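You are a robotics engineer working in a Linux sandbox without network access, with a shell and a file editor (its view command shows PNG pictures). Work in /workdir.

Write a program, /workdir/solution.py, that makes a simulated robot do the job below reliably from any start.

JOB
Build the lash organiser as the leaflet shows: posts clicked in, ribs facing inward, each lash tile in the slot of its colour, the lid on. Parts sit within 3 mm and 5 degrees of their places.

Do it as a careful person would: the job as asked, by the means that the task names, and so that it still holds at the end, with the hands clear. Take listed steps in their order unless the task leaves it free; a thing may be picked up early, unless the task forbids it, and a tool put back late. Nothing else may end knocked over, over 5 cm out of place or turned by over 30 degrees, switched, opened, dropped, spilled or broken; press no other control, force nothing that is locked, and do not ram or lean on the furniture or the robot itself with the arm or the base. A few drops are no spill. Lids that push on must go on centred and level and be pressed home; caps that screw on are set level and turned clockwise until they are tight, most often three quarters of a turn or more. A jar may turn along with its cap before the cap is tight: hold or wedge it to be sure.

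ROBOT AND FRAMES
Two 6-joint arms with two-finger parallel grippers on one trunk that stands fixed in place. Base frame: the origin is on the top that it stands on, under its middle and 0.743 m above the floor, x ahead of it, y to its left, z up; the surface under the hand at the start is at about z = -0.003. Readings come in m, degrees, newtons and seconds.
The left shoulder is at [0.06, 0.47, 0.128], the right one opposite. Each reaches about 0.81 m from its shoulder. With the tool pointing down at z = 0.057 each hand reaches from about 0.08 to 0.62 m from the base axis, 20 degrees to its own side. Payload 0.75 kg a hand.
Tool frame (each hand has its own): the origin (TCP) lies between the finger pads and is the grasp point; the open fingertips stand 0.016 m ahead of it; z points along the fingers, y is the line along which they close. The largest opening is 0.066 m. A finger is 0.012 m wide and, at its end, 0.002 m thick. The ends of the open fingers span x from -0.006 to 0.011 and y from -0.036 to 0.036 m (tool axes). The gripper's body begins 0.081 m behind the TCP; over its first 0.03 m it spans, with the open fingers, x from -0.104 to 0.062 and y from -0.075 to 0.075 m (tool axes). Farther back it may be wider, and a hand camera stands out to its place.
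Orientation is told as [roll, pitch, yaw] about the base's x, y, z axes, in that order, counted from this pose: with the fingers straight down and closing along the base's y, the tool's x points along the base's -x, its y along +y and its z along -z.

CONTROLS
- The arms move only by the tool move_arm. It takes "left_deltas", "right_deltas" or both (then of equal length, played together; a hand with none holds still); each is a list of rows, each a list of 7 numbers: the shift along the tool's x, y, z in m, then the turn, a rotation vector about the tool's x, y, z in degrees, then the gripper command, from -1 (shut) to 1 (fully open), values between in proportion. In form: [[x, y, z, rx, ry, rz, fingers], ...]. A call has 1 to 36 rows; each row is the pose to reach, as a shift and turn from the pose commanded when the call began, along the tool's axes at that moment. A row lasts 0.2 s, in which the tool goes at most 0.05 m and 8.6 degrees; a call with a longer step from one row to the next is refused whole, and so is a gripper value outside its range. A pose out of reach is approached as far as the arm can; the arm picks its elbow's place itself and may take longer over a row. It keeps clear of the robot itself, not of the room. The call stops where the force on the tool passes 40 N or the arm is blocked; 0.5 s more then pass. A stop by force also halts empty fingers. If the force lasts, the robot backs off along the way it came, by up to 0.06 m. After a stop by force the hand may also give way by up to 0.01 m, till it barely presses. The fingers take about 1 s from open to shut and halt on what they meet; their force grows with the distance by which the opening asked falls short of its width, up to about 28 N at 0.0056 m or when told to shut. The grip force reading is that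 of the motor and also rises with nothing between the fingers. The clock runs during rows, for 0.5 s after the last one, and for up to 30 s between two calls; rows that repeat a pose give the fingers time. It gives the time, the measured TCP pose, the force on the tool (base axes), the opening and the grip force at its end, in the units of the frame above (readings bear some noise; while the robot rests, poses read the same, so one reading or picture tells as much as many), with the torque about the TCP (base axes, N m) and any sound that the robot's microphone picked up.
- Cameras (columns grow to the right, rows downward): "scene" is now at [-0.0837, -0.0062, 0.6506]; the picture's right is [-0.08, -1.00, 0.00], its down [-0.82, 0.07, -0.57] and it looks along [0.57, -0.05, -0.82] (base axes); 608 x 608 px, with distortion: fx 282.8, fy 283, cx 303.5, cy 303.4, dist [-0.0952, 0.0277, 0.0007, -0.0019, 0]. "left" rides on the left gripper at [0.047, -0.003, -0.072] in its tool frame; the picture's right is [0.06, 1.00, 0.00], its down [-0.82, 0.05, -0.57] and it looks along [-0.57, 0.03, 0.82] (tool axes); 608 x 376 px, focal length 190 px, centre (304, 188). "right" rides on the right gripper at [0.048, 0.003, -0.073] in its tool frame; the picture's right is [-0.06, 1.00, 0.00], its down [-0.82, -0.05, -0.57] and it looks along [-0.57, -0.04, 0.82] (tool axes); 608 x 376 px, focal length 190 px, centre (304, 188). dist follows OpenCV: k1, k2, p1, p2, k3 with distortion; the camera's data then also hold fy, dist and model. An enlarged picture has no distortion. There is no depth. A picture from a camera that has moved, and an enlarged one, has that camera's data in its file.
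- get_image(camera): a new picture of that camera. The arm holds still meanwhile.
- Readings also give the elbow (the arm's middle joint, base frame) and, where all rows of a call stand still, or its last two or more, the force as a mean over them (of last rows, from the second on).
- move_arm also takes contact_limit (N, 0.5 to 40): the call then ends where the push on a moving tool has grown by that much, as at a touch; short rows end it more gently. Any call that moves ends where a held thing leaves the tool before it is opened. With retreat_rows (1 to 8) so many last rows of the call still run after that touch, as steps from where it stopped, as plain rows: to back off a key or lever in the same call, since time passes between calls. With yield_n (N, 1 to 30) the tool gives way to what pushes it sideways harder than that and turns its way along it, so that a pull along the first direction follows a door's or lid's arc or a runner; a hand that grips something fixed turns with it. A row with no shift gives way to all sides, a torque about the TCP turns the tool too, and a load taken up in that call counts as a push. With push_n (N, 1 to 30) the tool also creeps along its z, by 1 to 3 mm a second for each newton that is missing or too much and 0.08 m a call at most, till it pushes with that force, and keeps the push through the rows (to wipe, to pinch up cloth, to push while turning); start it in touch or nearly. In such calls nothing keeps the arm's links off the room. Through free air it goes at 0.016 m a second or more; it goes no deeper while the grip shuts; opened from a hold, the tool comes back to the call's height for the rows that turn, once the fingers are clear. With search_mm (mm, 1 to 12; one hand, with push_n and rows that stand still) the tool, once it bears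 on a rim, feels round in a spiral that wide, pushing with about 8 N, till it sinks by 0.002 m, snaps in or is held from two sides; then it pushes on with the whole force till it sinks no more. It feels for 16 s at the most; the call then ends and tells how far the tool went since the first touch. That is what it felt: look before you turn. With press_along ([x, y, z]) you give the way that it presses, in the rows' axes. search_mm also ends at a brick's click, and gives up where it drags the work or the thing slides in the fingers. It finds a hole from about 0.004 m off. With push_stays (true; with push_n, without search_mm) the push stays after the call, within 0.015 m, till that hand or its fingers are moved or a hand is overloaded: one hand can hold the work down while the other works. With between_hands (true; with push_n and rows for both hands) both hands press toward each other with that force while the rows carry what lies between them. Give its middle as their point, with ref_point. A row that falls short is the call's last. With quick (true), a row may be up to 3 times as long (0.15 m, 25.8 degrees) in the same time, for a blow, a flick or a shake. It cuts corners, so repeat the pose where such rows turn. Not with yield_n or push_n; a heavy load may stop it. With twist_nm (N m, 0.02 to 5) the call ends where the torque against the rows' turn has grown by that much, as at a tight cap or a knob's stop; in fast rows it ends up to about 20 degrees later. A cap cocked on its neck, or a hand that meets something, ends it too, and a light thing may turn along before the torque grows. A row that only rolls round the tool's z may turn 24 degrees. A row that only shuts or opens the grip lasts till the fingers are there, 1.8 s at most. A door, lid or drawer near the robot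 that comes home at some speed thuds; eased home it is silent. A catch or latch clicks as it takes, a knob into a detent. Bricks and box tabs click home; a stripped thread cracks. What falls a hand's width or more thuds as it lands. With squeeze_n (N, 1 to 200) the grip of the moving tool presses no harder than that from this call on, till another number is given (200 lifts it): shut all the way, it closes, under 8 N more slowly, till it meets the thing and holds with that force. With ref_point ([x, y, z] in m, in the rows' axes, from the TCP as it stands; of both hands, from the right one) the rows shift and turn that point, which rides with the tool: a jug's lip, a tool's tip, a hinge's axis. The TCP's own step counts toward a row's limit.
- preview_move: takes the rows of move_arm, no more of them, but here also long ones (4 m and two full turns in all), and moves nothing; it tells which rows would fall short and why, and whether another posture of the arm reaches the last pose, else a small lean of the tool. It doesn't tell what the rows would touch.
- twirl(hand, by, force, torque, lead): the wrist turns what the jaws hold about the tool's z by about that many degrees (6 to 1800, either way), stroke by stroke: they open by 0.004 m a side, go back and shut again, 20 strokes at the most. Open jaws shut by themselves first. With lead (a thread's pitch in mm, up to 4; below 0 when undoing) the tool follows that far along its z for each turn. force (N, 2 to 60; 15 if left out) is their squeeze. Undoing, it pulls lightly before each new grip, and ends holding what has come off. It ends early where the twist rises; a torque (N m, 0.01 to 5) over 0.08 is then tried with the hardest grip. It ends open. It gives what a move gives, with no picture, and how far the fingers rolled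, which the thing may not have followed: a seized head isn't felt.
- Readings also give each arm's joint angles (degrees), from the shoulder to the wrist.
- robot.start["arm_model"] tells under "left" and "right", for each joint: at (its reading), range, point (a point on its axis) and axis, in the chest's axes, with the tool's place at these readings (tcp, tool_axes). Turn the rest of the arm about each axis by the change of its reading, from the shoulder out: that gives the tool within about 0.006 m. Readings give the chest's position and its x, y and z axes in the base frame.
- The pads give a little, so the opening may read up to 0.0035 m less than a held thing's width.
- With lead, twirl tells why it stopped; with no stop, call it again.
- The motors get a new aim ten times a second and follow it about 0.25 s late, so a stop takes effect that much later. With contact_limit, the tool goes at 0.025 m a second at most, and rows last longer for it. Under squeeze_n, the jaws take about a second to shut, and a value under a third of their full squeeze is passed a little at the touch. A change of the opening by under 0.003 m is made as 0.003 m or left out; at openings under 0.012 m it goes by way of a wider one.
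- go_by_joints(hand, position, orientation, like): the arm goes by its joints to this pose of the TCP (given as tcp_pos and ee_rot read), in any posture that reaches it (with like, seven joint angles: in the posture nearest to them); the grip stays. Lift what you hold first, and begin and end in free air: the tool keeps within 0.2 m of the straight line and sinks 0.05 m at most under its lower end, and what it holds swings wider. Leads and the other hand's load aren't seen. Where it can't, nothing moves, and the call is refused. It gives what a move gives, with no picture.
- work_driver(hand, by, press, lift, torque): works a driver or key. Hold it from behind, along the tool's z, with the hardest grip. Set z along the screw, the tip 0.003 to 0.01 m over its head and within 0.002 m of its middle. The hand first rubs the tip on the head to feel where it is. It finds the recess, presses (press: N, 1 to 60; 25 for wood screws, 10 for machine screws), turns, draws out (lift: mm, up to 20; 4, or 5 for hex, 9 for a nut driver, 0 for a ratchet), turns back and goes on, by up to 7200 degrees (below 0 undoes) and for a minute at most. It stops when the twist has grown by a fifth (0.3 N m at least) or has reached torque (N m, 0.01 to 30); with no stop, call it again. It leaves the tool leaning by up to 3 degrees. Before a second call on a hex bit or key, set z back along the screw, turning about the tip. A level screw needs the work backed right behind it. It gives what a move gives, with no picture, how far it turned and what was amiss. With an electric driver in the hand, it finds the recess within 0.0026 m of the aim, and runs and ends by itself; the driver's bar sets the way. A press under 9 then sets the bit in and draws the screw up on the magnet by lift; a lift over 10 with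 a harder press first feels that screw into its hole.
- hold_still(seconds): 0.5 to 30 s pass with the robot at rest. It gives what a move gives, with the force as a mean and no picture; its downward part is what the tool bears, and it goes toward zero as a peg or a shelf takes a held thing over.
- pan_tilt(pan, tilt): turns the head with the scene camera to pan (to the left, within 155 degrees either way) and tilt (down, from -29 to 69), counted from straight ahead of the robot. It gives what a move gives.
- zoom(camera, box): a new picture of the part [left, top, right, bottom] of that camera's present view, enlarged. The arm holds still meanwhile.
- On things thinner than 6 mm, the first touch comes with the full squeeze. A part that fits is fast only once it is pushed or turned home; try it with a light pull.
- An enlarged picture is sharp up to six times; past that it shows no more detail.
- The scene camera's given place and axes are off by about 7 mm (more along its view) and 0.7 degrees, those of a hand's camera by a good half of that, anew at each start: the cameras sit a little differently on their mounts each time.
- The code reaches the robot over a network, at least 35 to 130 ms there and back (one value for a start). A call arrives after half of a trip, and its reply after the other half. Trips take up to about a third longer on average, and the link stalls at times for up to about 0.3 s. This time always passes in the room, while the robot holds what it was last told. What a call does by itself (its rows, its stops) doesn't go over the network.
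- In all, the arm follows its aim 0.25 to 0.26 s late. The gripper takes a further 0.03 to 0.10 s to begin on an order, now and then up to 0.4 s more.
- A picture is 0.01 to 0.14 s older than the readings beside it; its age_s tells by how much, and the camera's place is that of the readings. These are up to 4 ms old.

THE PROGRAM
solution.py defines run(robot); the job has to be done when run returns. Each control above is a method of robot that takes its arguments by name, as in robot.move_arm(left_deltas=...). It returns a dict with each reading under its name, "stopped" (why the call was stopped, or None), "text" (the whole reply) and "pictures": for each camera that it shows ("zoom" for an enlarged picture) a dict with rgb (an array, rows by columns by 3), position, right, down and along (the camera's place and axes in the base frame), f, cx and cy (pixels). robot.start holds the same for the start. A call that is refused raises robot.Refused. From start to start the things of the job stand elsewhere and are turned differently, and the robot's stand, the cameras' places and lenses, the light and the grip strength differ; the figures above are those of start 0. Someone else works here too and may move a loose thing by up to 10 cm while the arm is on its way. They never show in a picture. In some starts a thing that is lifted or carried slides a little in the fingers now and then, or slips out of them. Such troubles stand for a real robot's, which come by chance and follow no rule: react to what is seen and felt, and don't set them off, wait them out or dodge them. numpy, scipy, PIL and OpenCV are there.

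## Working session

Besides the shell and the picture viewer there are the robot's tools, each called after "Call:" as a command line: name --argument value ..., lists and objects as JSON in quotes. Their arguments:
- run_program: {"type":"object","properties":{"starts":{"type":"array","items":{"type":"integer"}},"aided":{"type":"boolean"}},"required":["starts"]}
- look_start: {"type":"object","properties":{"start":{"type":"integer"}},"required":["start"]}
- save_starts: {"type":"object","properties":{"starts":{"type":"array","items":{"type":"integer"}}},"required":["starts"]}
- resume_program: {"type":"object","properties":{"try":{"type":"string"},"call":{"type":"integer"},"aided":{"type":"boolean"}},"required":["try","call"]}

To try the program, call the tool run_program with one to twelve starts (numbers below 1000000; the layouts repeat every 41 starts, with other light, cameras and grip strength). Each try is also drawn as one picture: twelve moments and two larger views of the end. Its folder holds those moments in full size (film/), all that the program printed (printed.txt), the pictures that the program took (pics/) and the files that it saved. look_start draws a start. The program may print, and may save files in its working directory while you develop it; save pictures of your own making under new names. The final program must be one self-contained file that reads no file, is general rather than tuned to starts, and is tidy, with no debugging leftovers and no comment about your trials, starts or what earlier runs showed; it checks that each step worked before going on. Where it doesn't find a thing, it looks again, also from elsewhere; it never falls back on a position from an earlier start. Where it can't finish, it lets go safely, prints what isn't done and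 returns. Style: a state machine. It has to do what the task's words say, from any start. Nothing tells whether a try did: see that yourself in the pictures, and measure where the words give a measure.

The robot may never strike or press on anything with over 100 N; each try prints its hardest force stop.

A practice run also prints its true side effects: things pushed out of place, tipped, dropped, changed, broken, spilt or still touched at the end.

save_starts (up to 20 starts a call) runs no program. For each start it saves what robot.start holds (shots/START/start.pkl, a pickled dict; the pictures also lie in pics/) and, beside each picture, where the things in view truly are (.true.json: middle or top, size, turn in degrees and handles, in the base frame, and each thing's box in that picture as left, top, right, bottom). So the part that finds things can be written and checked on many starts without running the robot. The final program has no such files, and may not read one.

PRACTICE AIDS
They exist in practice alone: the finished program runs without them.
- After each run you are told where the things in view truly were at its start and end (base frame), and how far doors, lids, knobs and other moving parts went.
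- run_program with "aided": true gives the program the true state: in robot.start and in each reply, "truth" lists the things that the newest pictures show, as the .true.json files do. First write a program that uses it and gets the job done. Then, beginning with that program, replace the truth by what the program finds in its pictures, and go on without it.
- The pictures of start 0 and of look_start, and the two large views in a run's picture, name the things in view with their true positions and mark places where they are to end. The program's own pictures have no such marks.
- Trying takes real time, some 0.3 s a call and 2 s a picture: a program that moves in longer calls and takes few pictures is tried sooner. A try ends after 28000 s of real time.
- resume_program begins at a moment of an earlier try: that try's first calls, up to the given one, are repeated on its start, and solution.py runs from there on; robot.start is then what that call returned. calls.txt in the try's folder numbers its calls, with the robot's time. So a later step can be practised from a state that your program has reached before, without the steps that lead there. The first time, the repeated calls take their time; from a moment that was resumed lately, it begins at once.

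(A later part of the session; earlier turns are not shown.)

Call:
run_program --starts '[164,165,166,167,168,169,170,171,172,173,174,175]' --aided true

```text
start 164: the program ran to its end; ended at 1197 s after 796 calls; force stops 0; side effects: none; picture: runs/027_start164/film.png
truly, at the start (base frame, m): organiser foot middle [0.358, -0.02, 0.012], turned -12.0 degrees; ribbed side panel middle [0.366, -0.345, 0.026], turned -87.0 degrees; end panel middle [0.283, -0.408, 0.026], turned -87.0 degrees; ribbed side panel middle [0.322, -0.347, 0.026], turned -87.0 degrees; end panel middle [0.277, -0.292, 0.026], turned -87.0 degrees; white lash tile middle [0.399, 0.238, 0.037], turned 3.0 degrees; yellow lash tile middle [0.404, 0.166, 0.037], turned 3.0 degrees; orange lash tile middle [0.395, 0.31, 0.037], turned 3.0 degrees; red lash tile middle [0.405, 0.142, 0.037], turned 3.0 degrees; pink lash tile middle [0.398, 0.262, 0.037], turned 3.0 degrees; purple lash tile middle [0.394, 0.334, 0.037], turned 3.0 degrees; blue lash tile middle [0.402, 0.19, 0.037], turned 3.0 degrees; teal lash tile middle [0.397, 0.286, 0.037], turned 3.0 degrees; green lash tile middle [0.401, 0.214, 0.037], turned 3.0 degrees; organiser lid middle [0.456, -0.339, 0.023], turned -87.0 degrees; corner post middle [0.127, 0.304, 0.008], turned 44.0 degrees
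truly, at the end (base frame, m): organiser foot middle [0.27, -0.021, 0.012], turned 25.0 degrees; ribbed side panel middle [0.247, 0.027, 0.036], turned -155.0 degrees; end panel middle [0.176, -0.06, 0.036], turned -65.0 degrees; ribbed side panel middle [0.288, -0.06, 0.036], turned 25.0 degrees; end panel middle [0.36, 0.027, 0.036], turned 116.0 degrees; white lash tile middle [0.195, -0.05, 0.047], turned 115.0 degrees; yellow lash tile middle [0.212, -0.042, 0.047], turned 115.0 degrees; orange lash tile middle [0.23, -0.033, 0.047], turned -64.0 degrees; red lash tile middle [0.249, -0.024, 0.047], turned -64.0 degrees; pink lash tile middle [0.267, -0.018, 0.047], turned -64.0 degrees; purple lash tile middle [0.285, -0.007, 0.047], turned -65.0 degrees; blue lash tile middle [0.304, 0.0, 0.047], turned 116.0 degrees; teal lash tile middle [0.321, 0.009, 0.047], turned -64.0 degrees; green lash tile middle [0.339, 0.017, 0.047], turned 115.0 degrees; organiser lid middle [0.267, -0.017, 0.092], turned 25.0 degrees; corner post middle [0.197, -0.106, 0.05], turned 116.0 degrees
The organiser is built.
seated 18 calls 796 real 2249

start 165: the program ran to its end; ended at 1188 s after 759 calls; force stops 0; side effects: none; picture: runs/027_start165/film.png
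truly, at the start (base frame, m): organiser foot middle [0.305, -0.01, 0.009], turned 117.0 degrees; ribbed side panel middle [0.333, -0.322, 0.023], turned -87.0 degrees; end panel middle [0.25, -0.384, 0.023], turned -87.0 degrees; ribbed side panel middle [0.289, -0.324, 0.023], turned -87.0 degrees; end panel middle [0.245, -0.268, 0.023], turned -87.0 degrees; white lash tile middle [0.396, 0.279, 0.034], turned 1.0 degrees; yellow lash tile middle [0.396, 0.207, 0.034], turned 1.0 degrees; orange lash tile middle [0.395, 0.351, 0.034], turned 1.0 degrees; red lash tile middle [0.397, 0.183, 0.034], turned 1.0 degrees; pink lash tile middle [0.395, 0.303, 0.034], turned 1.0 degrees; purple lash tile middle [0.394, 0.375, 0.034], turned 1.0 degrees; blue lash tile middle [0.396, 0.231, 0.034], turned 1.0 degrees; teal lash tile middle [0.395, 0.327, 0.034], turned 1.0 degrees; green lash tile middle [0.396, 0.255, 0.034], turned 1.0 degrees; organiser lid middle [0.423, -0.318, 0.02], turned -87.0 degrees; corner post middle [0.197, 0.233, 0.005], turned -97.0 degrees
truly, at the end (base frame, m): organiser foot middle [0.227, -0.037, 0.009], turned 165.0 degrees; ribbed side panel middle [0.213, -0.087, 0.033], turned -15.0 degrees; end panel middle [0.126, -0.016, 0.033], turned 75.0 degrees; ribbed side panel middle [0.238, 0.005, 0.033], turned 165.0 degrees; end panel middle [0.324, -0.067, 0.033], turned 75.0 degrees; white lash tile middle [0.303, -0.062, 0.044], turned -105.0 degrees; yellow lash tile middle [0.284, -0.056, 0.044], turned 75.0 degrees; orange lash tile middle [0.264, -0.052, 0.044], turned -105.0 degrees; red lash tile middle [0.245, -0.046, 0.044], turned 75.0 degrees; pink lash tile middle [0.225, -0.041, 0.044], turned -105.0 degrees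; purple lash tile middle [0.206, -0.035, 0.044], turned -105.0 degrees; blue lash tile middle [0.187, -0.032, 0.044], turned -105.0 degrees; teal lash tile middle [0.168, -0.026, 0.044], turned -105.0 degrees; green lash tile middle [0.148, -0.022, 0.044], turned -105.0 degrees; organiser lid middle [0.226, -0.041, 0.089], turned 165.0 degrees; corner post middle [0.114, -0.064, 0.047], turned -105.0 degrees
The organiser is built.
seated 18 calls 759 real 2253

start 166: the program ran to its end; ended at 1306 s after 810 calls; force stops 0; side effects: none; picture: runs/027_start166/film.png
truly, at the start (base frame, m): organiser foot middle [0.307, 0.017, 0.006], turned -98.0 degrees; ribbed side panel middle [0.339, -0.308, 0.02], turned -88.0 degrees; end panel middle [0.255, -0.369, 0.02], turned -88.0 degrees; ribbed side panel middle [0.295, -0.31, 0.02], turned -88.0 degrees; end panel middle [0.251, -0.253, 0.02], turned -88.0 degrees; white lash tile middle [0.377, 0.314, 0.031], turned 3.0 degrees; yellow lash tile middle [0.38, 0.242, 0.031], turned 3.0 degrees; orange lash tile middle [0.374, 0.386, 0.031], turned 3.0 degrees; red lash tile middle [0.381, 0.218, 0.031], turned 3.0 degrees; pink lash tile middle [0.376, 0.338, 0.031], turned 3.0 degrees; purple lash tile middle [0.373, 0.41, 0.031], turned 3.0 degrees; blue lash tile middle [0.379, 0.266, 0.031], turned 3.0 degrees; teal lash tile middle [0.375, 0.362, 0.031], turned 3.0 degrees; green lash tile middle [0.378, 0.29, 0.031], turned 3.0 degrees; organiser lid middle [0.429, -0.305, 0.017], turned -88.0 degrees; corner post middle [0.216, 0.368, 0.008], turned -20.0 degrees
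truly, at the end (base frame, m): organiser foot middle [0.244, -0.039, 0.006], turned -145.0 degrees; ribbed side panel middle [0.219, -0.003, 0.03], turned -145.0 degrees; end panel middle [0.33, 0.014, 0.03], turned 125.0 degrees; ribbed side panel middle [0.274, -0.083, 0.03], turned 35.0 degrees; end panel middle [0.162, -0.101, 0.03], turned -56.0 degrees; white lash tile middle [0.312, 0.002, 0.041], turned -55.0 degrees; yellow lash tile middle [0.295, -0.008, 0.041], turned -56.0 degrees; orange lash tile middle [0.279, -0.02, 0.041], turned -56.0 degrees; red lash tile middle [0.262, -0.031, 0.041], turned 124.0 degrees; pink lash tile middle [0.246, -0.044, 0.041], turned -56.0 degrees; purple lash tile middle [0.23, -0.055, 0.041], turned -56.0 degrees; blue lash tile middle [0.212, -0.065, 0.041], turned -56.0 degrees; teal lash tile middle [0.197, -0.077, 0.041], turned -56.0 degrees; green lash tile middle [0.182, -0.089, 0.041], turned -55.0 degrees; organiser lid middle [0.245, -0.043, 0.086], turned 34.0 degrees; corner post middle [0.134, -0.06, 0.044], turned 124.0 degrees
The organiser is built.
seated 18 calls 810 real 2430

start 167: the program ran to its end; ended at 1231 s after 763 calls; force stops 0; side effects: none; picture: runs/027_start167/film.png
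truly, at the start (base frame, m): organiser foot middle [0.275, -0.064, 0.008], turned -27.0 degrees; ribbed side panel middle [0.351, -0.354, 0.022], turned -87.0 degrees; end panel middle [0.268, -0.417, 0.022], turned -87.0 degrees; ribbed side panel middle [0.307, -0.356, 0.022], turned -87.0 degrees; end panel middle [0.261, -0.301, 0.022], turned -87.0 degrees; white lash tile middle [0.352, 0.245, 0.033], turned 7.0 degrees; yellow lash tile middle [0.36, 0.173, 0.033], turned 7.0 degrees; orange lash tile middle [0.343, 0.316, 0.033], turned 7.0 degrees; red lash tile middle [0.363, 0.15, 0.033], turned 7.0 degrees; pink lash tile middle [0.349, 0.269, 0.033], turned 7.0 degrees; purple lash tile middle [0.341, 0.34, 0.033], turned 7.0 degrees; blue lash tile middle [0.357, 0.197, 0.033], turned 7.0 degrees; teal lash tile middle [0.346, 0.293, 0.033], turned 7.0 degrees; green lash tile middle [0.355, 0.221, 0.033], turned 7.0 degrees; organiser lid middle [0.44, -0.348, 0.019], turned -87.0 degrees; corner post middle [0.082, 0.127, 0.004], turned -68.0 degrees
truly, at the end (base frame, m): organiser foot middle [0.24, -0.042, 0.008], turned -11.0 degrees; ribbed side panel middle [0.249, 0.01, 0.032], turned 169.0 degrees; end panel middle [0.14, -0.018, 0.032], turned 79.0 degrees; ribbed side panel middle [0.232, -0.084, 0.032], turned -11.0 degrees; end panel middle [0.34, -0.057, 0.032], turned 79.0 degrees; white lash tile middle [0.162, -0.022, 0.043], turned 79.0 degrees; yellow lash tile middle [0.181, -0.026, 0.043], turned 79.0 degrees; orange lash tile middle [0.201, -0.03, 0.043], turned -101.0 degrees; red lash tile middle [0.22, -0.034, 0.043], turned 79.0 degrees; pink lash tile middle [0.241, -0.036, 0.043], turned 79.0 degrees; purple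 lash tile middle [0.26, -0.04, 0.043], turned -101.0 degrees; blue lash tile middle [0.28, -0.046, 0.043], turned 79.0 degrees; teal lash tile middle [0.299, -0.049, 0.043], turned -101.0 degrees; green lash tile middle [0.319, -0.052, 0.043], turned 79.0 degrees; organiser lid middle [0.241, -0.037, 0.089], turned 169.0 degrees; corner post middle [0.131, -0.067, 0.046], turned -101.0 degrees
The organiser is built.
seated 18 calls 763 real 2287

start 168: the program ran to its end; ended at 1337 s after 822 calls; force stops 0; side effects: none; picture: runs/027_start168/film.png
truly, at the start (base frame, m): organiser foot middle [0.374, -0.02, 0.004], turned 95.0 degrees; ribbed side panel middle [0.333, -0.35, 0.018], turned -88.0 degrees; end panel middle [0.248, -0.411, 0.018], turned -88.0 degrees; ribbed side panel middle [0.289, -0.351, 0.018], turned -88.0 degrees; end panel middle [0.245, -0.295, 0.018], turned -88.0 degrees; white lash tile middle [0.383, 0.272, 0.029], turned 2.0 degrees; yellow lash tile middle [0.385, 0.2, 0.029], turned 2.0 degrees; orange lash tile middle [0.38, 0.344, 0.029], turned 2.0 degrees; red lash tile middle [0.386, 0.176, 0.029], turned 2.0 degrees; pink lash tile middle [0.382, 0.296, 0.029], turned 2.0 degrees; purple lash tile middle [0.379, 0.368, 0.029], turned 2.0 degrees; blue lash tile middle [0.384, 0.224, 0.029], turned 2.0 degrees; teal lash tile middle [0.381, 0.32, 0.029], turned 2.0 degrees; green lash tile middle [0.383, 0.248, 0.029], turned 2.0 degrees; organiser lid middle [0.423, -0.348, 0.015], turned -88.0 degrees; corner post middle [0.223, 0.223, 0.006], turned -28.0 degrees
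truly, at the end (base frame, m): organiser foot middle [0.25, -0.036, 0.004], turned 29.0 degrees; ribbed side panel middle [0.224, 0.01, 0.028], turned -151.0 degrees; end panel middle [0.16, -0.081, 0.028], turned 119.0 degrees; ribbed side panel middle [0.271, -0.073, 0.028], turned 29.0 degrees; end panel middle [0.337, 0.018, 0.028], turned 119.0 degrees; white lash tile middle [0.178, -0.071, 0.039], turned -60.0 degrees; yellow lash tile middle [0.195, -0.06, 0.039], turned 119.0 degrees; orange lash tile middle [0.213, -0.052, 0.039], turned -60.0 degrees; red lash tile middle [0.23, -0.042, 0.039], turned 120.0 degrees; pink lash tile middle [0.248, -0.032, 0.039], turned -60.0 degrees; purple lash tile middle [0.264, -0.021, 0.039], turned -60.0 degrees; blue lash tile middle [0.282, -0.01, 0.039], turned 120.0 degrees; teal lash tile middle [0.3, -0.001, 0.039], turned -60.0 degrees; green lash tile middle [0.317, 0.007, 0.039], turned -60.0 degrees; organiser lid middle [0.247, -0.031, 0.084], turned 29.0 degrees; corner post middle [0.312, 0.062, 0.042], turned 30.0 degrees
carry: the post has slipped out
carry: the left arm was stopped on its way
The organiser is built.
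seated 18 calls 822 real 2489

start 169: the program ran to its end; ended at 1426 s after 854 calls; force stops 0; side effects: none; picture: runs/027_start169/film.png
truly, at the start (base frame, m): organiser foot middle [0.316, -0.078, 0.003], turned 17.0 degrees; ribbed side panel middle [0.308, -0.367, 0.017], turned -95.0 degrees; end panel middle [0.217, -0.417, 0.017], turned -95.0 degrees; ribbed side panel middle [0.265, -0.363, 0.017], turned -95.0 degrees; end panel middle [0.228, -0.301, 0.017], turned -95.0 degrees; white lash tile middle [0.394, 0.227, 0.028], turned -2.0 degrees; yellow lash tile middle [0.392, 0.155, 0.028], turned -2.0 degrees; orange lash tile middle [0.396, 0.299, 0.028], turned -2.0 degrees; red lash tile middle [0.392, 0.131, 0.028], turned -2.0 degrees; pink lash tile middle [0.395, 0.251, 0.028], turned -2.0 degrees; purple lash tile middle [0.397, 0.323, 0.028], turned -2.0 degrees; blue lash tile middle [0.393, 0.179, 0.028], turned -2.0 degrees; teal lash tile middle [0.396, 0.275, 0.028], turned -2.0 degrees; green lash tile middle [0.394, 0.203, 0.028], turned -2.0 degrees; organiser lid middle [0.398, -0.376, 0.014], turned -95.0 degrees; corner post middle [0.088, 0.125, -0.001], turned -74.0 degrees
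truly, at the end (base frame, m): organiser foot middle [0.316, -0.078, 0.003], turned 17.0 degrees; ribbed side panel middle [0.3, -0.027, 0.027], turned -163.0 degrees; end panel middle [0.217, -0.102, 0.027], turned 107.0 degrees; ribbed side panel middle [0.329, -0.119, 0.027], turned 17.0 degrees; end panel middle [0.411, -0.043, 0.027], turned 107.0 degrees; white lash tile middle [0.237, -0.096, 0.038], turned -73.0 degrees; yellow lash tile middle [0.257, -0.091, 0.038], turned -73.0 degrees; orange lash tile middle [0.275, -0.084, 0.038], turned -73.0 degrees; red lash tile middle [0.295, -0.079, 0.038], turned -73.0 degrees; pink lash tile middle [0.314, -0.072, 0.038], turned -73.0 degrees; purple lash tile middle [0.333, -0.067, 0.038], turned -73.0 degrees; blue lash tile middle [0.353, -0.061, 0.038], turned 107.0 degrees; teal lash tile middle [0.372, -0.055, 0.038], turned -73.0 degrees; green lash tile middle [0.391, -0.049, 0.038], turned -73.0 degrees; organiser lid middle [0.314, -0.072, 0.083], turned 17.0 degrees; corner post middle [0.397, 0.005, 0.041], turned 17.0 degrees
pick: the post is not where it was
The organiser is built.
seated 18 calls 854 real 2639

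start 170: the program ran to its end; ended at 1437 s after 892 calls; force stops 0; side effects: none; picture: runs/027_start170/film.png
truly, at the start (base frame, m): organiser foot middle [0.276, -0.064, 0.005], turned 166.0 degrees; ribbed side panel middle [0.302, -0.353, 0.019], turned -91.0 degrees; end panel middle [0.215, -0.409, 0.019], turned -91.0 degrees; ribbed side panel middle [0.258, -0.352, 0.019], turned -91.0 degrees; end panel middle [0.217, -0.293, 0.019], turned -91.0 degrees; white lash tile middle [0.368, 0.237, 0.03], turned -1.0 degrees; yellow lash tile middle [0.367, 0.165, 0.03], turned -1.0 degrees; orange lash tile middle [0.368, 0.309, 0.03], turned -1.0 degrees; red lash tile middle [0.367, 0.141, 0.03], turned -1.0 degrees; pink lash tile middle [0.368, 0.261, 0.03], turned -1.0 degrees; purple lash tile middle [0.369, 0.333, 0.03], turned -1.0 degrees; blue lash tile middle [0.367, 0.189, 0.03], turned -1.0 degrees; teal lash tile middle [0.368, 0.285, 0.03], turned -1.0 degrees; green lash tile middle [0.367, 0.213, 0.03], turned -1.0 degrees; organiser lid middle [0.392, -0.354, 0.016], turned -91.0 degrees; corner post middle [0.153, 0.125, 0.001], turned 72.0 degrees
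truly, at the end (base frame, m): organiser foot middle [0.284, -0.035, 0.005], turned 176.0 degrees; ribbed side panel middle [0.287, 0.008, 0.029], turned 176.0 degrees; end panel middle [0.181, -0.034, 0.029], turned -94.0 degrees; ribbed side panel middle [0.281, -0.089, 0.029], turned -4.0 degrees; white lash tile middle [0.364, -0.045, 0.04], turned -93.0 degrees; yellow lash tile middle [0.343, -0.043, 0.04], turned 86.0 degrees; orange lash tile middle [0.323, -0.042, 0.04], turned -94.0 degrees; red lash tile middle [0.303, -0.041, 0.04], turned 86.0 degrees; pink lash tile middle [0.284, -0.04, 0.04], turned -94.0 degrees; purple lash tile middle [0.264, -0.039, 0.04], turned -94.0 degrees; blue lash tile middle [0.243, -0.037, 0.04], turned 86.0 degrees; teal lash tile middle [0.224, -0.036, 0.04], turned -93.0 degrees; green lash tile middle [0.205, -0.035, 0.04], turned 86.0 degrees; organiser lid middle [0.282, -0.041, 0.085], turned -4.0 degrees; corner post middle [0.382, -0.097, 0.042], turned 86.0 degrees; corner post middle [0.388, 0.003, 0.042], turned 87.0 degrees
The organiser is built.
seated 18 calls 892 real 2669

start 171: the program ran to its end; ended at 1288 s after 799 calls; force stops 0; side effects: none; picture: runs/027_start171/film.png
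truly, at the start (base frame, m): organiser foot middle [0.278, -0.049, 0.009], turned 73.0 degrees; ribbed side panel middle [0.294, -0.329, 0.023], turned -96.0 degrees; end panel middle [0.203, -0.378, 0.023], turned -96.0 degrees; ribbed side panel middle [0.25, -0.324, 0.023], turned -96.0 degrees; end panel middle [0.214, -0.262, 0.023], turned -96.0 degrees; white lash tile middle [0.418, 0.242, 0.034], turned -6.0 degrees; yellow lash tile middle [0.411, 0.17, 0.034], turned -6.0 degrees; orange lash tile middle [0.425, 0.314, 0.034], turned -6.0 degrees; red lash tile middle [0.408, 0.147, 0.034], turned -6.0 degrees; pink lash tile middle [0.42, 0.266, 0.034], turned -6.0 degrees; purple lash tile middle [0.427, 0.338, 0.034], turned -6.0 degrees; blue lash tile middle [0.413, 0.194, 0.034], turned -6.0 degrees; teal lash tile middle [0.422, 0.29, 0.034], turned -6.0 degrees; green lash tile middle [0.415, 0.218, 0.034], turned -6.0 degrees; organiser lid middle [0.384, -0.337, 0.02], turned -96.0 degrees; corner post middle [0.108, 0.273, 0.005], turned 155.0 degrees
truly, at the end (base frame, m): organiser foot middle [0.237, -0.032, 0.009], turned 27.0 degrees; ribbed side panel middle [0.213, 0.016, 0.033], turned -153.0 degrees; end panel middle [0.144, -0.072, 0.033], turned -63.0 degrees; ribbed side panel middle [0.256, -0.07, 0.033], turned 27.0 degrees; end panel middle [0.326, 0.018, 0.033], turned 117.0 degrees; white lash tile middle [0.163, -0.062, 0.044], turned -63.0 degrees; yellow lash tile middle [0.181, -0.054, 0.044], turned -63.0 degrees; orange lash tile middle [0.199, -0.046, 0.044], turned -63.0 degrees; red lash tile middle [0.216, -0.035, 0.044], turned -63.0 degrees; pink lash tile middle [0.235, -0.027, 0.044], turned -63.0 degrees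; purple lash tile middle [0.252, -0.017, 0.044], turned -63.0 degrees; blue lash tile middle [0.27, -0.008, 0.044], turned -63.0 degrees; teal lash tile middle [0.287, 0.0, 0.044], turned -63.0 degrees; green lash tile middle [0.305, 0.01, 0.044], turned -63.0 degrees; organiser lid middle [0.235, -0.027, 0.089], turned 27.0 degrees; corner post middle [0.304, 0.063, 0.047], turned 27.0 degrees
The organiser is built.
seated 18 calls 799 real 2409

start 172: the program ran to its end; ended at 1286 s after 805 calls; force stops 0; side effects: none; picture: runs/027_start172/film.png
truly, at the start (base frame, m): organiser foot middle [0.346, -0.084, 0.01], turned -54.0 degrees; ribbed side panel middle [0.333, -0.381, 0.024], turned -92.0 degrees; end panel middle [0.244, -0.436, 0.024], turned -92.0 degrees; ribbed side panel middle [0.289, -0.38, 0.024], turned -92.0 degrees; end panel middle [0.248, -0.32, 0.024], turned -92.0 degrees; white lash tile middle [0.418, 0.197, 0.035], turned -2.0 degrees; yellow lash tile middle [0.416, 0.125, 0.035], turned -2.0 degrees; orange lash tile middle [0.421, 0.268, 0.035], turned -2.0 degrees; red lash tile middle [0.415, 0.101, 0.035], turned -2.0 degrees; pink lash tile middle [0.419, 0.22, 0.035], turned -2.0 degrees; purple lash tile middle [0.422, 0.292, 0.035], turned -2.0 degrees; blue lash tile middle [0.417, 0.149, 0.035], turned -2.0 degrees; teal lash tile middle [0.42, 0.244, 0.035], turned -2.0 degrees; green lash tile middle [0.418, 0.173, 0.035], turned -2.0 degrees; organiser lid middle [0.422, -0.384, 0.021], turned -92.0 degrees; corner post middle [0.136, 0.105, 0.006], turned 106.0 degrees
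truly, at the end (base frame, m): organiser foot middle [0.248, -0.039, 0.01], turned -7.0 degrees; ribbed side panel middle [0.255, 0.014, 0.034], turned 173.0 degrees; end panel middle [0.148, -0.021, 0.034], turned 83.0 degrees; ribbed side panel middle [0.244, -0.082, 0.034], turned -7.0 degrees; end panel middle [0.35, -0.046, 0.034], turned 83.0 degrees; white lash tile middle [0.17, -0.024, 0.045], turned -97.0 degrees; yellow lash tile middle [0.19, -0.026, 0.045], turned -97.0 degrees; orange lash tile middle [0.209, -0.028, 0.045], turned -97.0 degrees; red lash tile middle [0.229, -0.03, 0.045], turned -97.0 degrees; pink lash tile middle [0.249, -0.033, 0.045], turned -97.0 degrees; purple lash tile middle [0.269, -0.036, 0.045], turned -97.0 degrees; blue lash tile middle [0.289, -0.038, 0.045], turned -97.0 degrees; teal lash tile middle [0.308, -0.04, 0.045], turned -96.0 degrees; green lash tile middle [0.328, -0.043, 0.045], turned -96.0 degrees; organiser lid middle [0.249, -0.034, 0.09], turned -7.0 degrees; corner post middle [0.142, -0.071, 0.048], turned -7.0 degrees
carry: the left arm was stopped on its way
pick: the post is not where it was
The organiser is built.
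seated 18 calls 805 real 2378

start 173: the program ran to its end; ended at 1266 s after 818 calls; force stops 0; side effects: none; picture: runs/027_start173/film.png
truly, at the start (base frame, m): organiser foot middle [0.329, -0.031, 0.004], turned 26.0 degrees; ribbed side panel middle [0.336, -0.342, 0.018], turned -92.0 degrees; end panel middle [0.248, -0.397, 0.018], turned -92.0 degrees; ribbed side panel middle [0.292, -0.34, 0.018], turned -92.0 degrees; end panel middle [0.252, -0.281, 0.018], turned -92.0 degrees; white lash tile middle [0.426, 0.235, 0.029], turned -2.0 degrees; yellow lash tile middle [0.423, 0.163, 0.029], turned -2.0 degrees; orange lash tile middle [0.429, 0.307, 0.029], turned -2.0 degrees; red lash tile middle [0.422, 0.139, 0.029], turned -2.0 degrees; pink lash tile middle [0.427, 0.259, 0.029], turned -2.0 degrees; purple lash tile middle [0.43, 0.331, 0.029], turned -2.0 degrees; blue lash tile middle [0.424, 0.187, 0.029], turned -2.0 degrees; teal lash tile middle [0.428, 0.283, 0.029], turned -2.0 degrees; green lash tile middle [0.425, 0.211, 0.029], turned -2.0 degrees; organiser lid middle [0.426, -0.346, 0.015], turned -92.0 degrees; corner post middle [0.19, 0.206, 0.0], turned -178.0 degrees
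truly, at the end (base frame, m): organiser foot middle [0.299, -0.02, 0.004], turned 8.0 degrees; ribbed side panel middle [0.291, 0.032, 0.028], turned -172.0 degrees; end panel middle [0.197, -0.03, 0.028], turned 98.0 degrees; ribbed side panel middle [0.305, -0.063, 0.028], turned 8.0 degrees; end panel middle [0.399, -0.001, 0.028], turned 98.0 degrees; white lash tile middle [0.219, -0.026, 0.039], turned -82.0 degrees; yellow lash tile middle [0.239, -0.023, 0.039], turned -82.0 degrees; orange lash tile middle [0.259, -0.021, 0.039], turned -82.0 degrees; red lash tile middle [0.278, -0.017, 0.039], turned -82.0 degrees; pink lash tile middle [0.298, -0.014, 0.039], turned -82.0 degrees; purple lash tile middle [0.318, -0.011, 0.039], turned -82.0 degrees; blue lash tile middle [0.338, -0.009, 0.039], turned -82.0 degrees; teal lash tile middle [0.358, -0.006, 0.039], turned -82.0 degrees; green lash tile middle [0.378, -0.004, 0.039], turned -82.0 degrees; organiser lid middle [0.298, -0.015, 0.084], turned 8.0 degrees; corner post middle [0.204, -0.079, 0.042], turned -82.0 degrees
The organiser is built.
seated 18 calls 818 real 2373

start 174: the program ran to its end; ended at 1232 s after 747 calls; force stops 0; side effects: none; picture: runs/027_start174/film.png
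truly, at the start (base frame, m): organiser foot middle [0.273, -0.047, 0.011], turned -3.0 degrees; ribbed side panel middle [0.328, -0.292, 0.025], turned -90.0 degrees; end panel middle [0.242, -0.35, 0.025], turned -90.0 degrees; ribbed side panel middle [0.284, -0.292, 0.025], turned -90.0 degrees; end panel middle [0.242, -0.234, 0.025], turned -90.0 degrees; white lash tile middle [0.378, 0.297, 0.036], turned 1.0 degrees; yellow lash tile middle [0.379, 0.225, 0.036], turned 1.0 degrees; orange lash tile middle [0.376, 0.369, 0.036], turned 1.0 degrees; red lash tile middle [0.38, 0.201, 0.036], turned 1.0 degrees; pink lash tile middle [0.377, 0.321, 0.036], turned 1.0 degrees; purple lash tile middle [0.375, 0.393, 0.036], turned 1.0 degrees; blue lash tile middle [0.379, 0.249, 0.036], turned 1.0 degrees; teal lash tile middle [0.377, 0.345, 0.036], turned 1.0 degrees; green lash tile middle [0.378, 0.273, 0.036], turned 1.0 degrees; organiser lid middle [0.418, -0.293, 0.022], turned -90.0 degrees; corner post middle [0.211, 0.274, 0.013], turned 36.0 degrees
truly, at the end (base frame, m): organiser foot middle [0.273, -0.047, 0.011], turned -3.0 degrees; ribbed side panel middle [0.275, 0.006, 0.035], turned 177.0 degrees; end panel middle [0.171, -0.036, 0.035], turned 87.0 degrees; ribbed side panel middle [0.27, -0.09, 0.035], turned -3.0 degrees; end panel middle [0.375, -0.048, 0.035], turned -93.0 degrees; white lash tile middle [0.193, -0.037, 0.046], turned -93.0 degrees; yellow lash tile middle [0.213, -0.037, 0.046], turned 87.0 degrees; orange lash tile middle [0.233, -0.039, 0.046], turned -93.0 degrees; red lash tile middle [0.253, -0.041, 0.046], turned 87.0 degrees; pink lash tile middle [0.273, -0.042, 0.046], turned -93.0 degrees; purple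 lash tile middle [0.293, -0.043, 0.046], turned -93.0 degrees; blue lash tile middle [0.313, -0.043, 0.046], turned -93.0 degrees; teal lash tile middle [0.333, -0.044, 0.046], turned -93.0 degrees; green lash tile middle [0.352, -0.048, 0.046], turned -93.0 degrees; organiser lid middle [0.273, -0.041, 0.091], turned -4.0 degrees; corner post middle [0.168, -0.086, 0.048], turned -93.0 degrees
The organiser is built.
seated 18 calls 747 real 2351

start 175: the program ran to its end; ended at 1282 s after 786 calls; force stops 0; side effects: none; picture: runs/027_start175/film.png
truly, at the start (base frame, m): organiser foot middle [0.347, -0.038, 0.01], turned -74.0 degrees; ribbed side panel middle [0.352, -0.331, 0.024], turned -89.0 degrees; end panel middle [0.266, -0.391, 0.024], turned -89.0 degrees; ribbed side panel middle [0.308, -0.332, 0.024], turned -89.0 degrees; end panel middle [0.264, -0.275, 0.024], turned -89.0 degrees; white lash tile middle [0.38, 0.255, 0.035], turned 4.0 degrees; yellow lash tile middle [0.385, 0.183, 0.035], turned 4.0 degrees; orange lash tile middle [0.375, 0.327, 0.035], turned 4.0 degrees; red lash tile middle [0.387, 0.159, 0.035], turned 4.0 degrees; pink lash tile middle [0.378, 0.279, 0.035], turned 4.0 degrees; purple lash tile middle [0.373, 0.351, 0.035], turned 4.0 degrees; blue lash tile middle [0.384, 0.207, 0.035], turned 4.0 degrees; teal lash tile middle [0.377, 0.303, 0.035], turned 4.0 degrees; green lash tile middle [0.382, 0.231, 0.035], turned 4.0 degrees; organiser lid middle [0.441, -0.33, 0.021], turned -89.0 degrees; corner post middle [0.182, 0.38, 0.006], turned 15.0 degrees
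truly, at the end (base frame, m): organiser foot middle [0.239, -0.053, 0.01], turned -14.0 degrees; ribbed side panel middle [0.253, -0.001, 0.034], turned 166.0 degrees; end panel middle [0.141, -0.024, 0.034], turned 76.0 degrees; ribbed side panel middle [0.23, -0.095, 0.034], turned -14.0 degrees; end panel middle [0.339, -0.073, 0.034], turned 76.0 degrees; white lash tile middle [0.163, -0.029, 0.045], turned -104.0 degrees; yellow lash tile middle [0.183, -0.033, 0.045], turned 76.0 degrees; orange lash tile middle [0.202, -0.039, 0.045], turned -104.0 degrees; red lash tile middle [0.221, -0.043, 0.045], turned 76.0 degrees; pink lash tile middle [0.241, -0.048, 0.045], turned -104.0 degrees; purple lash tile middle [0.26, -0.052, 0.045], turned -104.0 degrees; blue lash tile middle [0.28, -0.059, 0.045], turned 76.0 degrees; teal lash tile middle [0.3, -0.061, 0.045], turned 76.0 degrees; green lash tile middle [0.319, -0.067, 0.045], turned 76.0 degrees; organiser lid middle [0.241, -0.049, 0.09], turned 166.0 degrees; corner post middle [0.154, 0.025, 0.047], turned -14.0 degrees
The organiser is built.
seated 18 calls 786 real 2452
```

View /workdir/runs/027_start170/film.png

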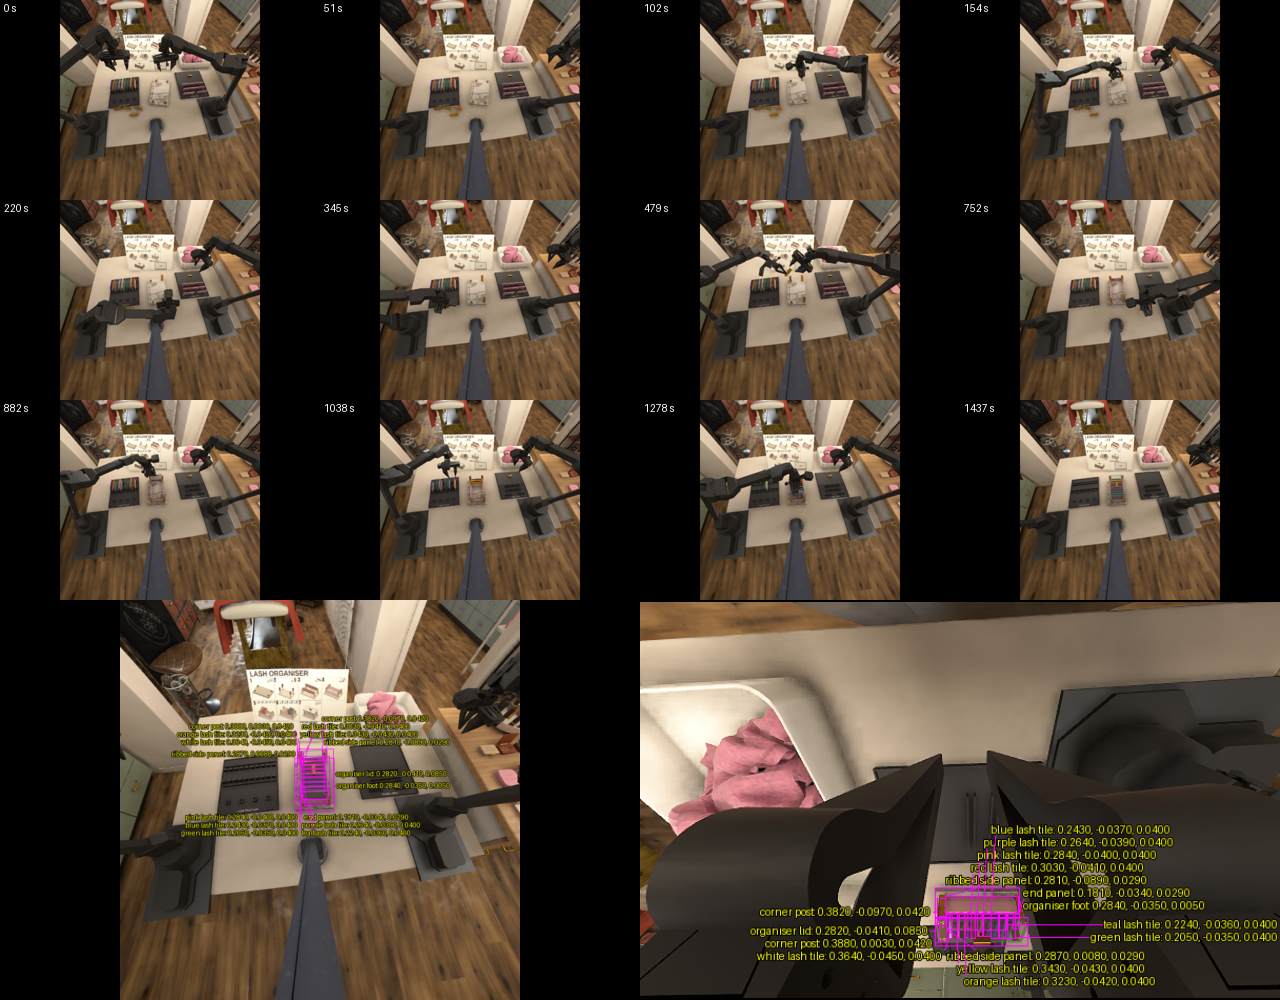

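```bash
cd /workdir && ./sm 027 && grep -h STOPPED runs/027_*/dev.txt; ls runs/027_start170 | grep -v -E '^(fit|state|hunt)_'; ls runs/027_start170/film
```

```text
027_start164: [32]D [55](left hand): the held thing left the tool [179]H [256]B [793]finish 
027_start165: [32]D [135]H [183]H [757]finish 
027_start166: [32]D [51]D [114]H [168]H [226]H [807]finish 
027_start167: [32]D [123]H [176]H [761]finish 
027_start168: [32]D [75](right hand): the held thing left the tool [75]('the post has slipped out') [96]found [111](left hand): the held thing left the tool [130]found [176]H [819]finish 
027_start169: [45]H [91]('the post is not where it was') [107]found [119]H [169]H [222]set_down [241]found [253]H [418]set_down [438]found [851]finish 
027_start170: [32]D [104]B [138]B [177]B [217]H [271]H [446]set_down [465]found [889]finish 
027_start171: [32]D [53]D [83]H [137]H [796]finish 
027_start172: [32]D [46](left hand): the held thing left the tool [54]D [186](left hand): the held thing left the tool [206]found [210]('the post is not where it was') [226]found [802]finish 
027_start173: [32]D [92]H [184]H [255]B [815]finish 
027_start174: [73]H [154]set_down [173]found [744]finish 
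027_start175: [32]D [100]H [152]H [205]H [784]finish 
[55] STOPPED stopped in row 7 (left hand): the held thing left the tool; the commanded pose is now the measured one
[75] STOPPED stopped in row 8 (right hand): the held thing left the tool; the commanded pose is now the measured one
[111] STOPPED stopped in row 6 (left hand): the held thing left the tool; the commanded pose is now the measured one
[46] STOPPED stopped in row 1 (left hand): the held thing left the tool; the commanded pose is now the measured one
[186] STOPPED stopped in row 6 (left hand): the held thing left the tool; the commanded pose is now the measured one
calls.txt
dev.txt
film
film.png
log.pkl
pics
printed.txt
solution.py
start.pkl
00_0s.png
01_51s.png
02_102s.png
03_154s.png
04_220s.png
05_345s.png
06_479s.png
07_752s.png
08_882s.png
09_1038s.png
10_1278s.png
11_1437s.png
```

```bash
cd /workdir && cat lg; ./lg 027_start169 385 470 'fit ok'; echo; ./lg 027_start170 415 495 'fit ok'; echo; ./lg 027_start174 135 200 'fit ok'; echo;  ./lg 027_start169 200 260 'fit ok'
```

```text
#!/bin/bash
# lg run from to [pattern to drop]
awk -v a=${2:-0} -v b=${3:-99999} '{n=substr($1,2)+0; if(n>=a&&n<=b)print}' /workdir/runs/$1/dev.txt | grep -Ev "${4:-^$}" | sed -E 's/ +/ /g; s/([0-9]\.[0-9])[0-9]+/\1/g; s/\[ /[/g' | cut -c1-${W:-170}
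[385] poise calls 4 above 13.5 [1.8 -0.5 74.4 -1.2 -5.0 0.1]
[387] dip [0.4 -0.6 57.4 -0.0 -4.2 -0.0] F [0.5 0.2 3.3]
[390] dip [-0.0 -0.4 49.6 0.3 -3.6 -0.0] F [0.8 0.8 3.2]
[394] seen [0.4 -0.2 49.3 0.3 -3.7 0.0] inhand [-0.2 -0.1 -0.5 0.5 0.2 0.0] open 2.9
[394] push_down 
[400] press False calls 4 [0. -0.0 0.2 -0.2 -0.0 -0.1 ] F [[-7.3, -7.9, 3.5], [-2.8, -3.4, 1.8], [3.3, 3.6, 7.2], [-0.3, 0.2, 8.2], [4.1, 2.5, 1.3]]
[403] seen [0.2 -0.1 -0.0 -0.4 -0.0 0. ] inhand [-0.2 -0.2 -0.1 0.7 0.4 -0.1] open 2.9
[403] release 
[405] inspect 
[408] settled end panel [0.1 -0.2 -0. -0.7 0.0 -0.0]
[408] choose done 7 foot [307.5 -68.0 4.9] 16.9 t=1409 cpu=48
[408] pick end panel at [209.7 -412.8 -5.0] axis [0.0 -0. 1. ] right pads [-31. 0. 35.] tilt 0 ASKEW open 22 q [19. -3. 138. 11. 69. -72.]
[414] poise calls 2 above 6.3 [3.2 1.6 6.2]
[415] dip [0.2 0.6 -0.9] F [-2.7 -0.8 1.8]
[417] grip 4.2 [4.1 0.6 0.6]
[418] carry 
[418] set_down 
[423] recover 
[424] survey 
[430] search 
[438] HUNT end panel True [0.0 -0.2 ] [34.5 -180.7 10.2] up [0. 0. 1.] {'([0.4, -0.0, 0.0], 107.0, 0)', '([0.0, -0.1, 0.0], -180.0, 0)'}
[438] choose done 7 foot [307.6 -68.2 4.7] 17.0 t=1504 cpu=54
[438] pick end panel at [34.5 -180.8 -10.7] axis [0. 0. 1.] right pads [0. 0. 27.] tilt -10 open 16 q [101. 2. 129. -12. 51. 109.]
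[445] poise calls 1 above 6.1 [-0.2 2.6 6.1 ]
[446] dip [0.3 0.3 0.2] F [0.7 -4. 1.3]
[448] grip 2.9 [0.0 0.3 -0.3]
[449] carry 
[453] seen [0.3 -0.2 83.8 -0.0 -0.1 0.2] inhand [1.1 0.0 4.3 -0.1 0.1 0.0] open 2.9
[453] enter 
[455] poise calls 1 above 14.7 [3.4 -1.1 76.5 -1.1 -6.1 -0.0]
[456] dip [1.1 0.5 56.2 0.5 -3.9 -0.1] F [-2.1 -5.7 0.5]
[457] dip [0.5 0.6 51.1 0.7 -3.2 -0.0] F [-2.9 -5.2 0.9]
[461] seen [0.9 0.0 50.6 0.9 -3.0 0.0] inhand [1.1 -0.0 4.3 0.0 -0.0 -0.0] open 2.9
[461] push_down 
[467] press False calls 4 [0.9 -0.6 0.7 -0.1 -0.1 -0.2] F [[0.3, 3.3, 7.7], [2.0, 4.6, 6.0], [-0.9, -2.1, 6.1], [0.2, 2.5, 8.6], [1.2, 3.1, 0.9]]
[470] seen [0.4 -0.7 0.2 -0.2 0.0 -0.2] inhand [1.2 -0.0 4.7 -0.0 -0.0 0.0] open 2.9
[470] release 

[415] poise calls 1 above 14.5 [2.9 -0.9 76.2 -0.9 -5.8 0.0]
[417] dip [1.9 0.1 58.8 0.1 -4.3 0.0] F [1.2 0.9 4.3]
[419] dip [0.3 0.1 53.2 0.4 -3.3 0.0] F [-4.8 -6.6 0.7]
[423] seen [0.2 0.5 52.8 0.5 -3.3 0.1] inhand [1.9 0.0 8.3 -0.0 -2.1 -0.3] open 2.7
[423] push_down 
[429] press False calls 4 [-0.5 -0. 0.6 0.1 0.0 0.1] F [[1.6, 1.2, 4.4], [4.4, 4.4, 4.6], [-4.5, -3.9, 3.0], [0.5, 0.7, 8.8], [0.3, 0.8, 0.8]]
[432] seen [-1.6 0.0 0.0 0.1 0.4 0.1] inhand [2.7 -0.0 8.8 -0.0 -1.8 -0.2] open 2.7
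[432] release 
[434] inspect 
[437] settled end panel [-0.4 0.2 -0.1 0.5 0.1 0.0]
[437] choose done 7 foot [280.0 -40.6 7. ] 176.1 t=1400 cpu=36
[437] pick end panel at [210.4 -410.0 -2.5] axis [0. 0. 1.] right pads [-31. 0. 35.] tilt 0 ASKEW open 22 q [21. -4. 137. 10. 70. -73.]
[442] poise calls 1 above 7.4 [3.6 1.3 7.3 ]
[443] dip [-0.2 -0.5 0.8] F [-4.8 -0.3 0.6]
[445] grip 5.5 [1.3 -1.0 1.4]
[446] carry 
[446] set_down 
[450] recover 
[451] survey 
[457] search 
[465] HUNT end panel True [0.0 -0.2] [69.8 -212.0 12.7] up [0. 0. 1.] {'([0.3, -0.0, 0.0], 86.0, 1)', '([0.0, -0.2, 0.0], -90.0, 0)'}
[465] choose done 7 foot [280.0 -40.8 7.0] 176.2 t=1493 cpu=43
[465] pick end panel at [69.9 -212.0 -8.2] axis [-0. 0. 1.] right pads [0. 0. 27.] tilt -10 open 16 q [88. -10. 143. 0. 37. -3.]
[472] poise calls 1 above 6.1 [-0.1 2.2 6.0]
[473] dip [-0.2 -0.1 1.3] F [-0.3 0.7 3.2]
[475] grip 2.7 [-0.3 -0.8 1. ]
[476] carry 
[480] seen [0.6 -0.3 91.5 -0.0 -0.0 -0.0] inhand [-0.8 -0.1 0.3 0.2 0.3 0.1 ] open 2.7
[480] enter 
[482] poise calls 1 above 15.2 [-3.1 0.6 77.2 0.4 6.3 0.1]
[484] dip [-0.4 -0.2 57.0 -0.2 3.8 0.1 ] F [-1.1 -4.6 1.5]
[486] dip [-0.6 -0.3 51.3 -0.4 3.3 -0.1] F [0.9 -0.9 3.8]
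[490] seen [-0.3 -0.4 50.7 -0.4 3.1 -0.0] inhand [-0.8 -0.1 0.5 0.3 0.4 0.0] open 2.7
[490] push_down 
[495] press False calls 3 [0.1 -0.1 1.0 -0.0 0.0 0.1] F [[1.1, 4.0, 6.8], [1.8, 6.4, 1.8], [2.5, 7.1, 8.6], [0.1, 3.5, -0.7]]

[137] SOUND heard: snap
[138] press True calls 6 [-0.3 0.3 0.3 0.1 1.2 0.1] F [[-1.2, 1.9, 3.5], [1.7, -1.3, 5.2], [0.7, -2.9, 9.3], [0.8, 4.2, 12.3], [0.3, 4.5, 15.7], [1.1, 2.1, 18.3], [1.1, 5
[138] release 
[140] inspect 
[143] settled post [-0.0 -0.0 0.1 -0.0 0.3 -0.0]
[143] choose done 3 foot [268.2 -43.2 11.5] -3.2 t=543 cpu=25
[143] pick post at [139.1 348.6 4.4] axis [-0.9 -0.3 0. ] left pads [0. 0. 42.] tilt -45 ASKEW open 42 q [-106. 9. 142. 22. 71. 15.]
[150] poise calls 1 above 6.9 [-1.9 -5.7 6.4]
[151] dip [-0.4 -0.9 0.7] F [-0.2 -0.3 3.2]
[153] grip 17.0 [-0.3 -0.3 0.8]
[154] carry 
[154] set_down 
[158] recover 
[159] survey 
[165] search 
[173] HUNT post True [0.1 0.1] [102.0 181.9 4.8] up [-0. -1. 0.] {'([0.1, -0.0, 0.0], -93.0, 0)'}
[173] choose done 3 foot [268.2 -42.9 11.7] -3.2 t=651 cpu=30
[173] pick post at [126.5 182.2 4.8] axis [-1. -0.0 0. ] left pads [0. 0. 42.] tilt -52 open 30 q [-110. 13. 129. 41. 61. 41.]
[182] poise calls 2 above 5.6 [-0.9 -2.2 5.5]
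[183] dip [-0.1 -1.0 0.8] F [0.3 1. 1.2]
[185] grip 17.0 [0.3 -0.5 1.2]
[186] carry 
[191] seen [0.9 -2.5 31.4 -0.2 -0.7 -0. ] inhand [-0.0 0.0 -0.1 0.1 -0.0 -0.5] open 17.0
[191] enter 
[193] poise calls 1 above 4.4 [-0.4 -0.8 13.1 -0.4 0.3 -0.1]
[195] dip [-0.3 0.0 4.2 0.0 -0.1 0.1 ] F [-4.1 5.9 3.2]
[195] push_down 
[200] SOUND heard: snap

[204] SOUND heard: snap
[205] press True calls 6 [-0.0 0.8 -0.4 0.6 -0.0 -0.0] F [[-3.8, -3.9, 6.2], [0.7, -2.3, 3.1], [2.0, 5.1, 8.5], [0.1, -0.6, 11.3], [-1.0, -4.8, 14.4], [0.3, -2.6, 17.5], 
[205] release 
[207] inspect 
[210] settled post [-0.1 -0.1 0.1 0.1 -0.0 -0.2]
[210] choose done 3 foot [307.2 -68.0 4.7] 16.8 t=763 cpu=26
[210] pick post at [192.4 328.2 -2.0] axis [0.1 0.9 -0. ] left pads [0. -0. 42.] tilt 112 ASKEW open 56 q [-42. 0. 141. 6. 60. 10.]
[218] poise calls 1 above 7.1 [3.3 -2.3 7.4]
[219] dip [0.3 0.4 0.6] F [-2.4 3.4 2.7]
[221] grip 17.2 [-1.1 0.3 0.5]
[222] carry 
[222] set_down 
[226] recover 
[227] survey 
[233] search 
[241] HUNT post True [0.0 0.1] [70.2 214.0 -2.0] up [0.0 1. 0. ] {'([0.3, 0.0, 0.0], 17.0, 0)'}
[241] choose done 3 foot [307.6 -68.2 4.5] 17.0 t=879 cpu=33
[241] pick post at [70.0 189.5 -2.0] axis [0.0 1. 0. ] left pads [0. 0. 14.] tilt 90 open 30 q [-88. 1. 136. -1. 44. 3.]
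[249] poise calls 1 above 5.5 [-0.0 -2.7 5.4]
[250] dip [-0.0 -0.6 0.2] F [-0.1 2.6 1.7]
[252] grip 17.2 [-0.4 -0.1 -0.2]
[253] carry 
[253] hand_over 
```

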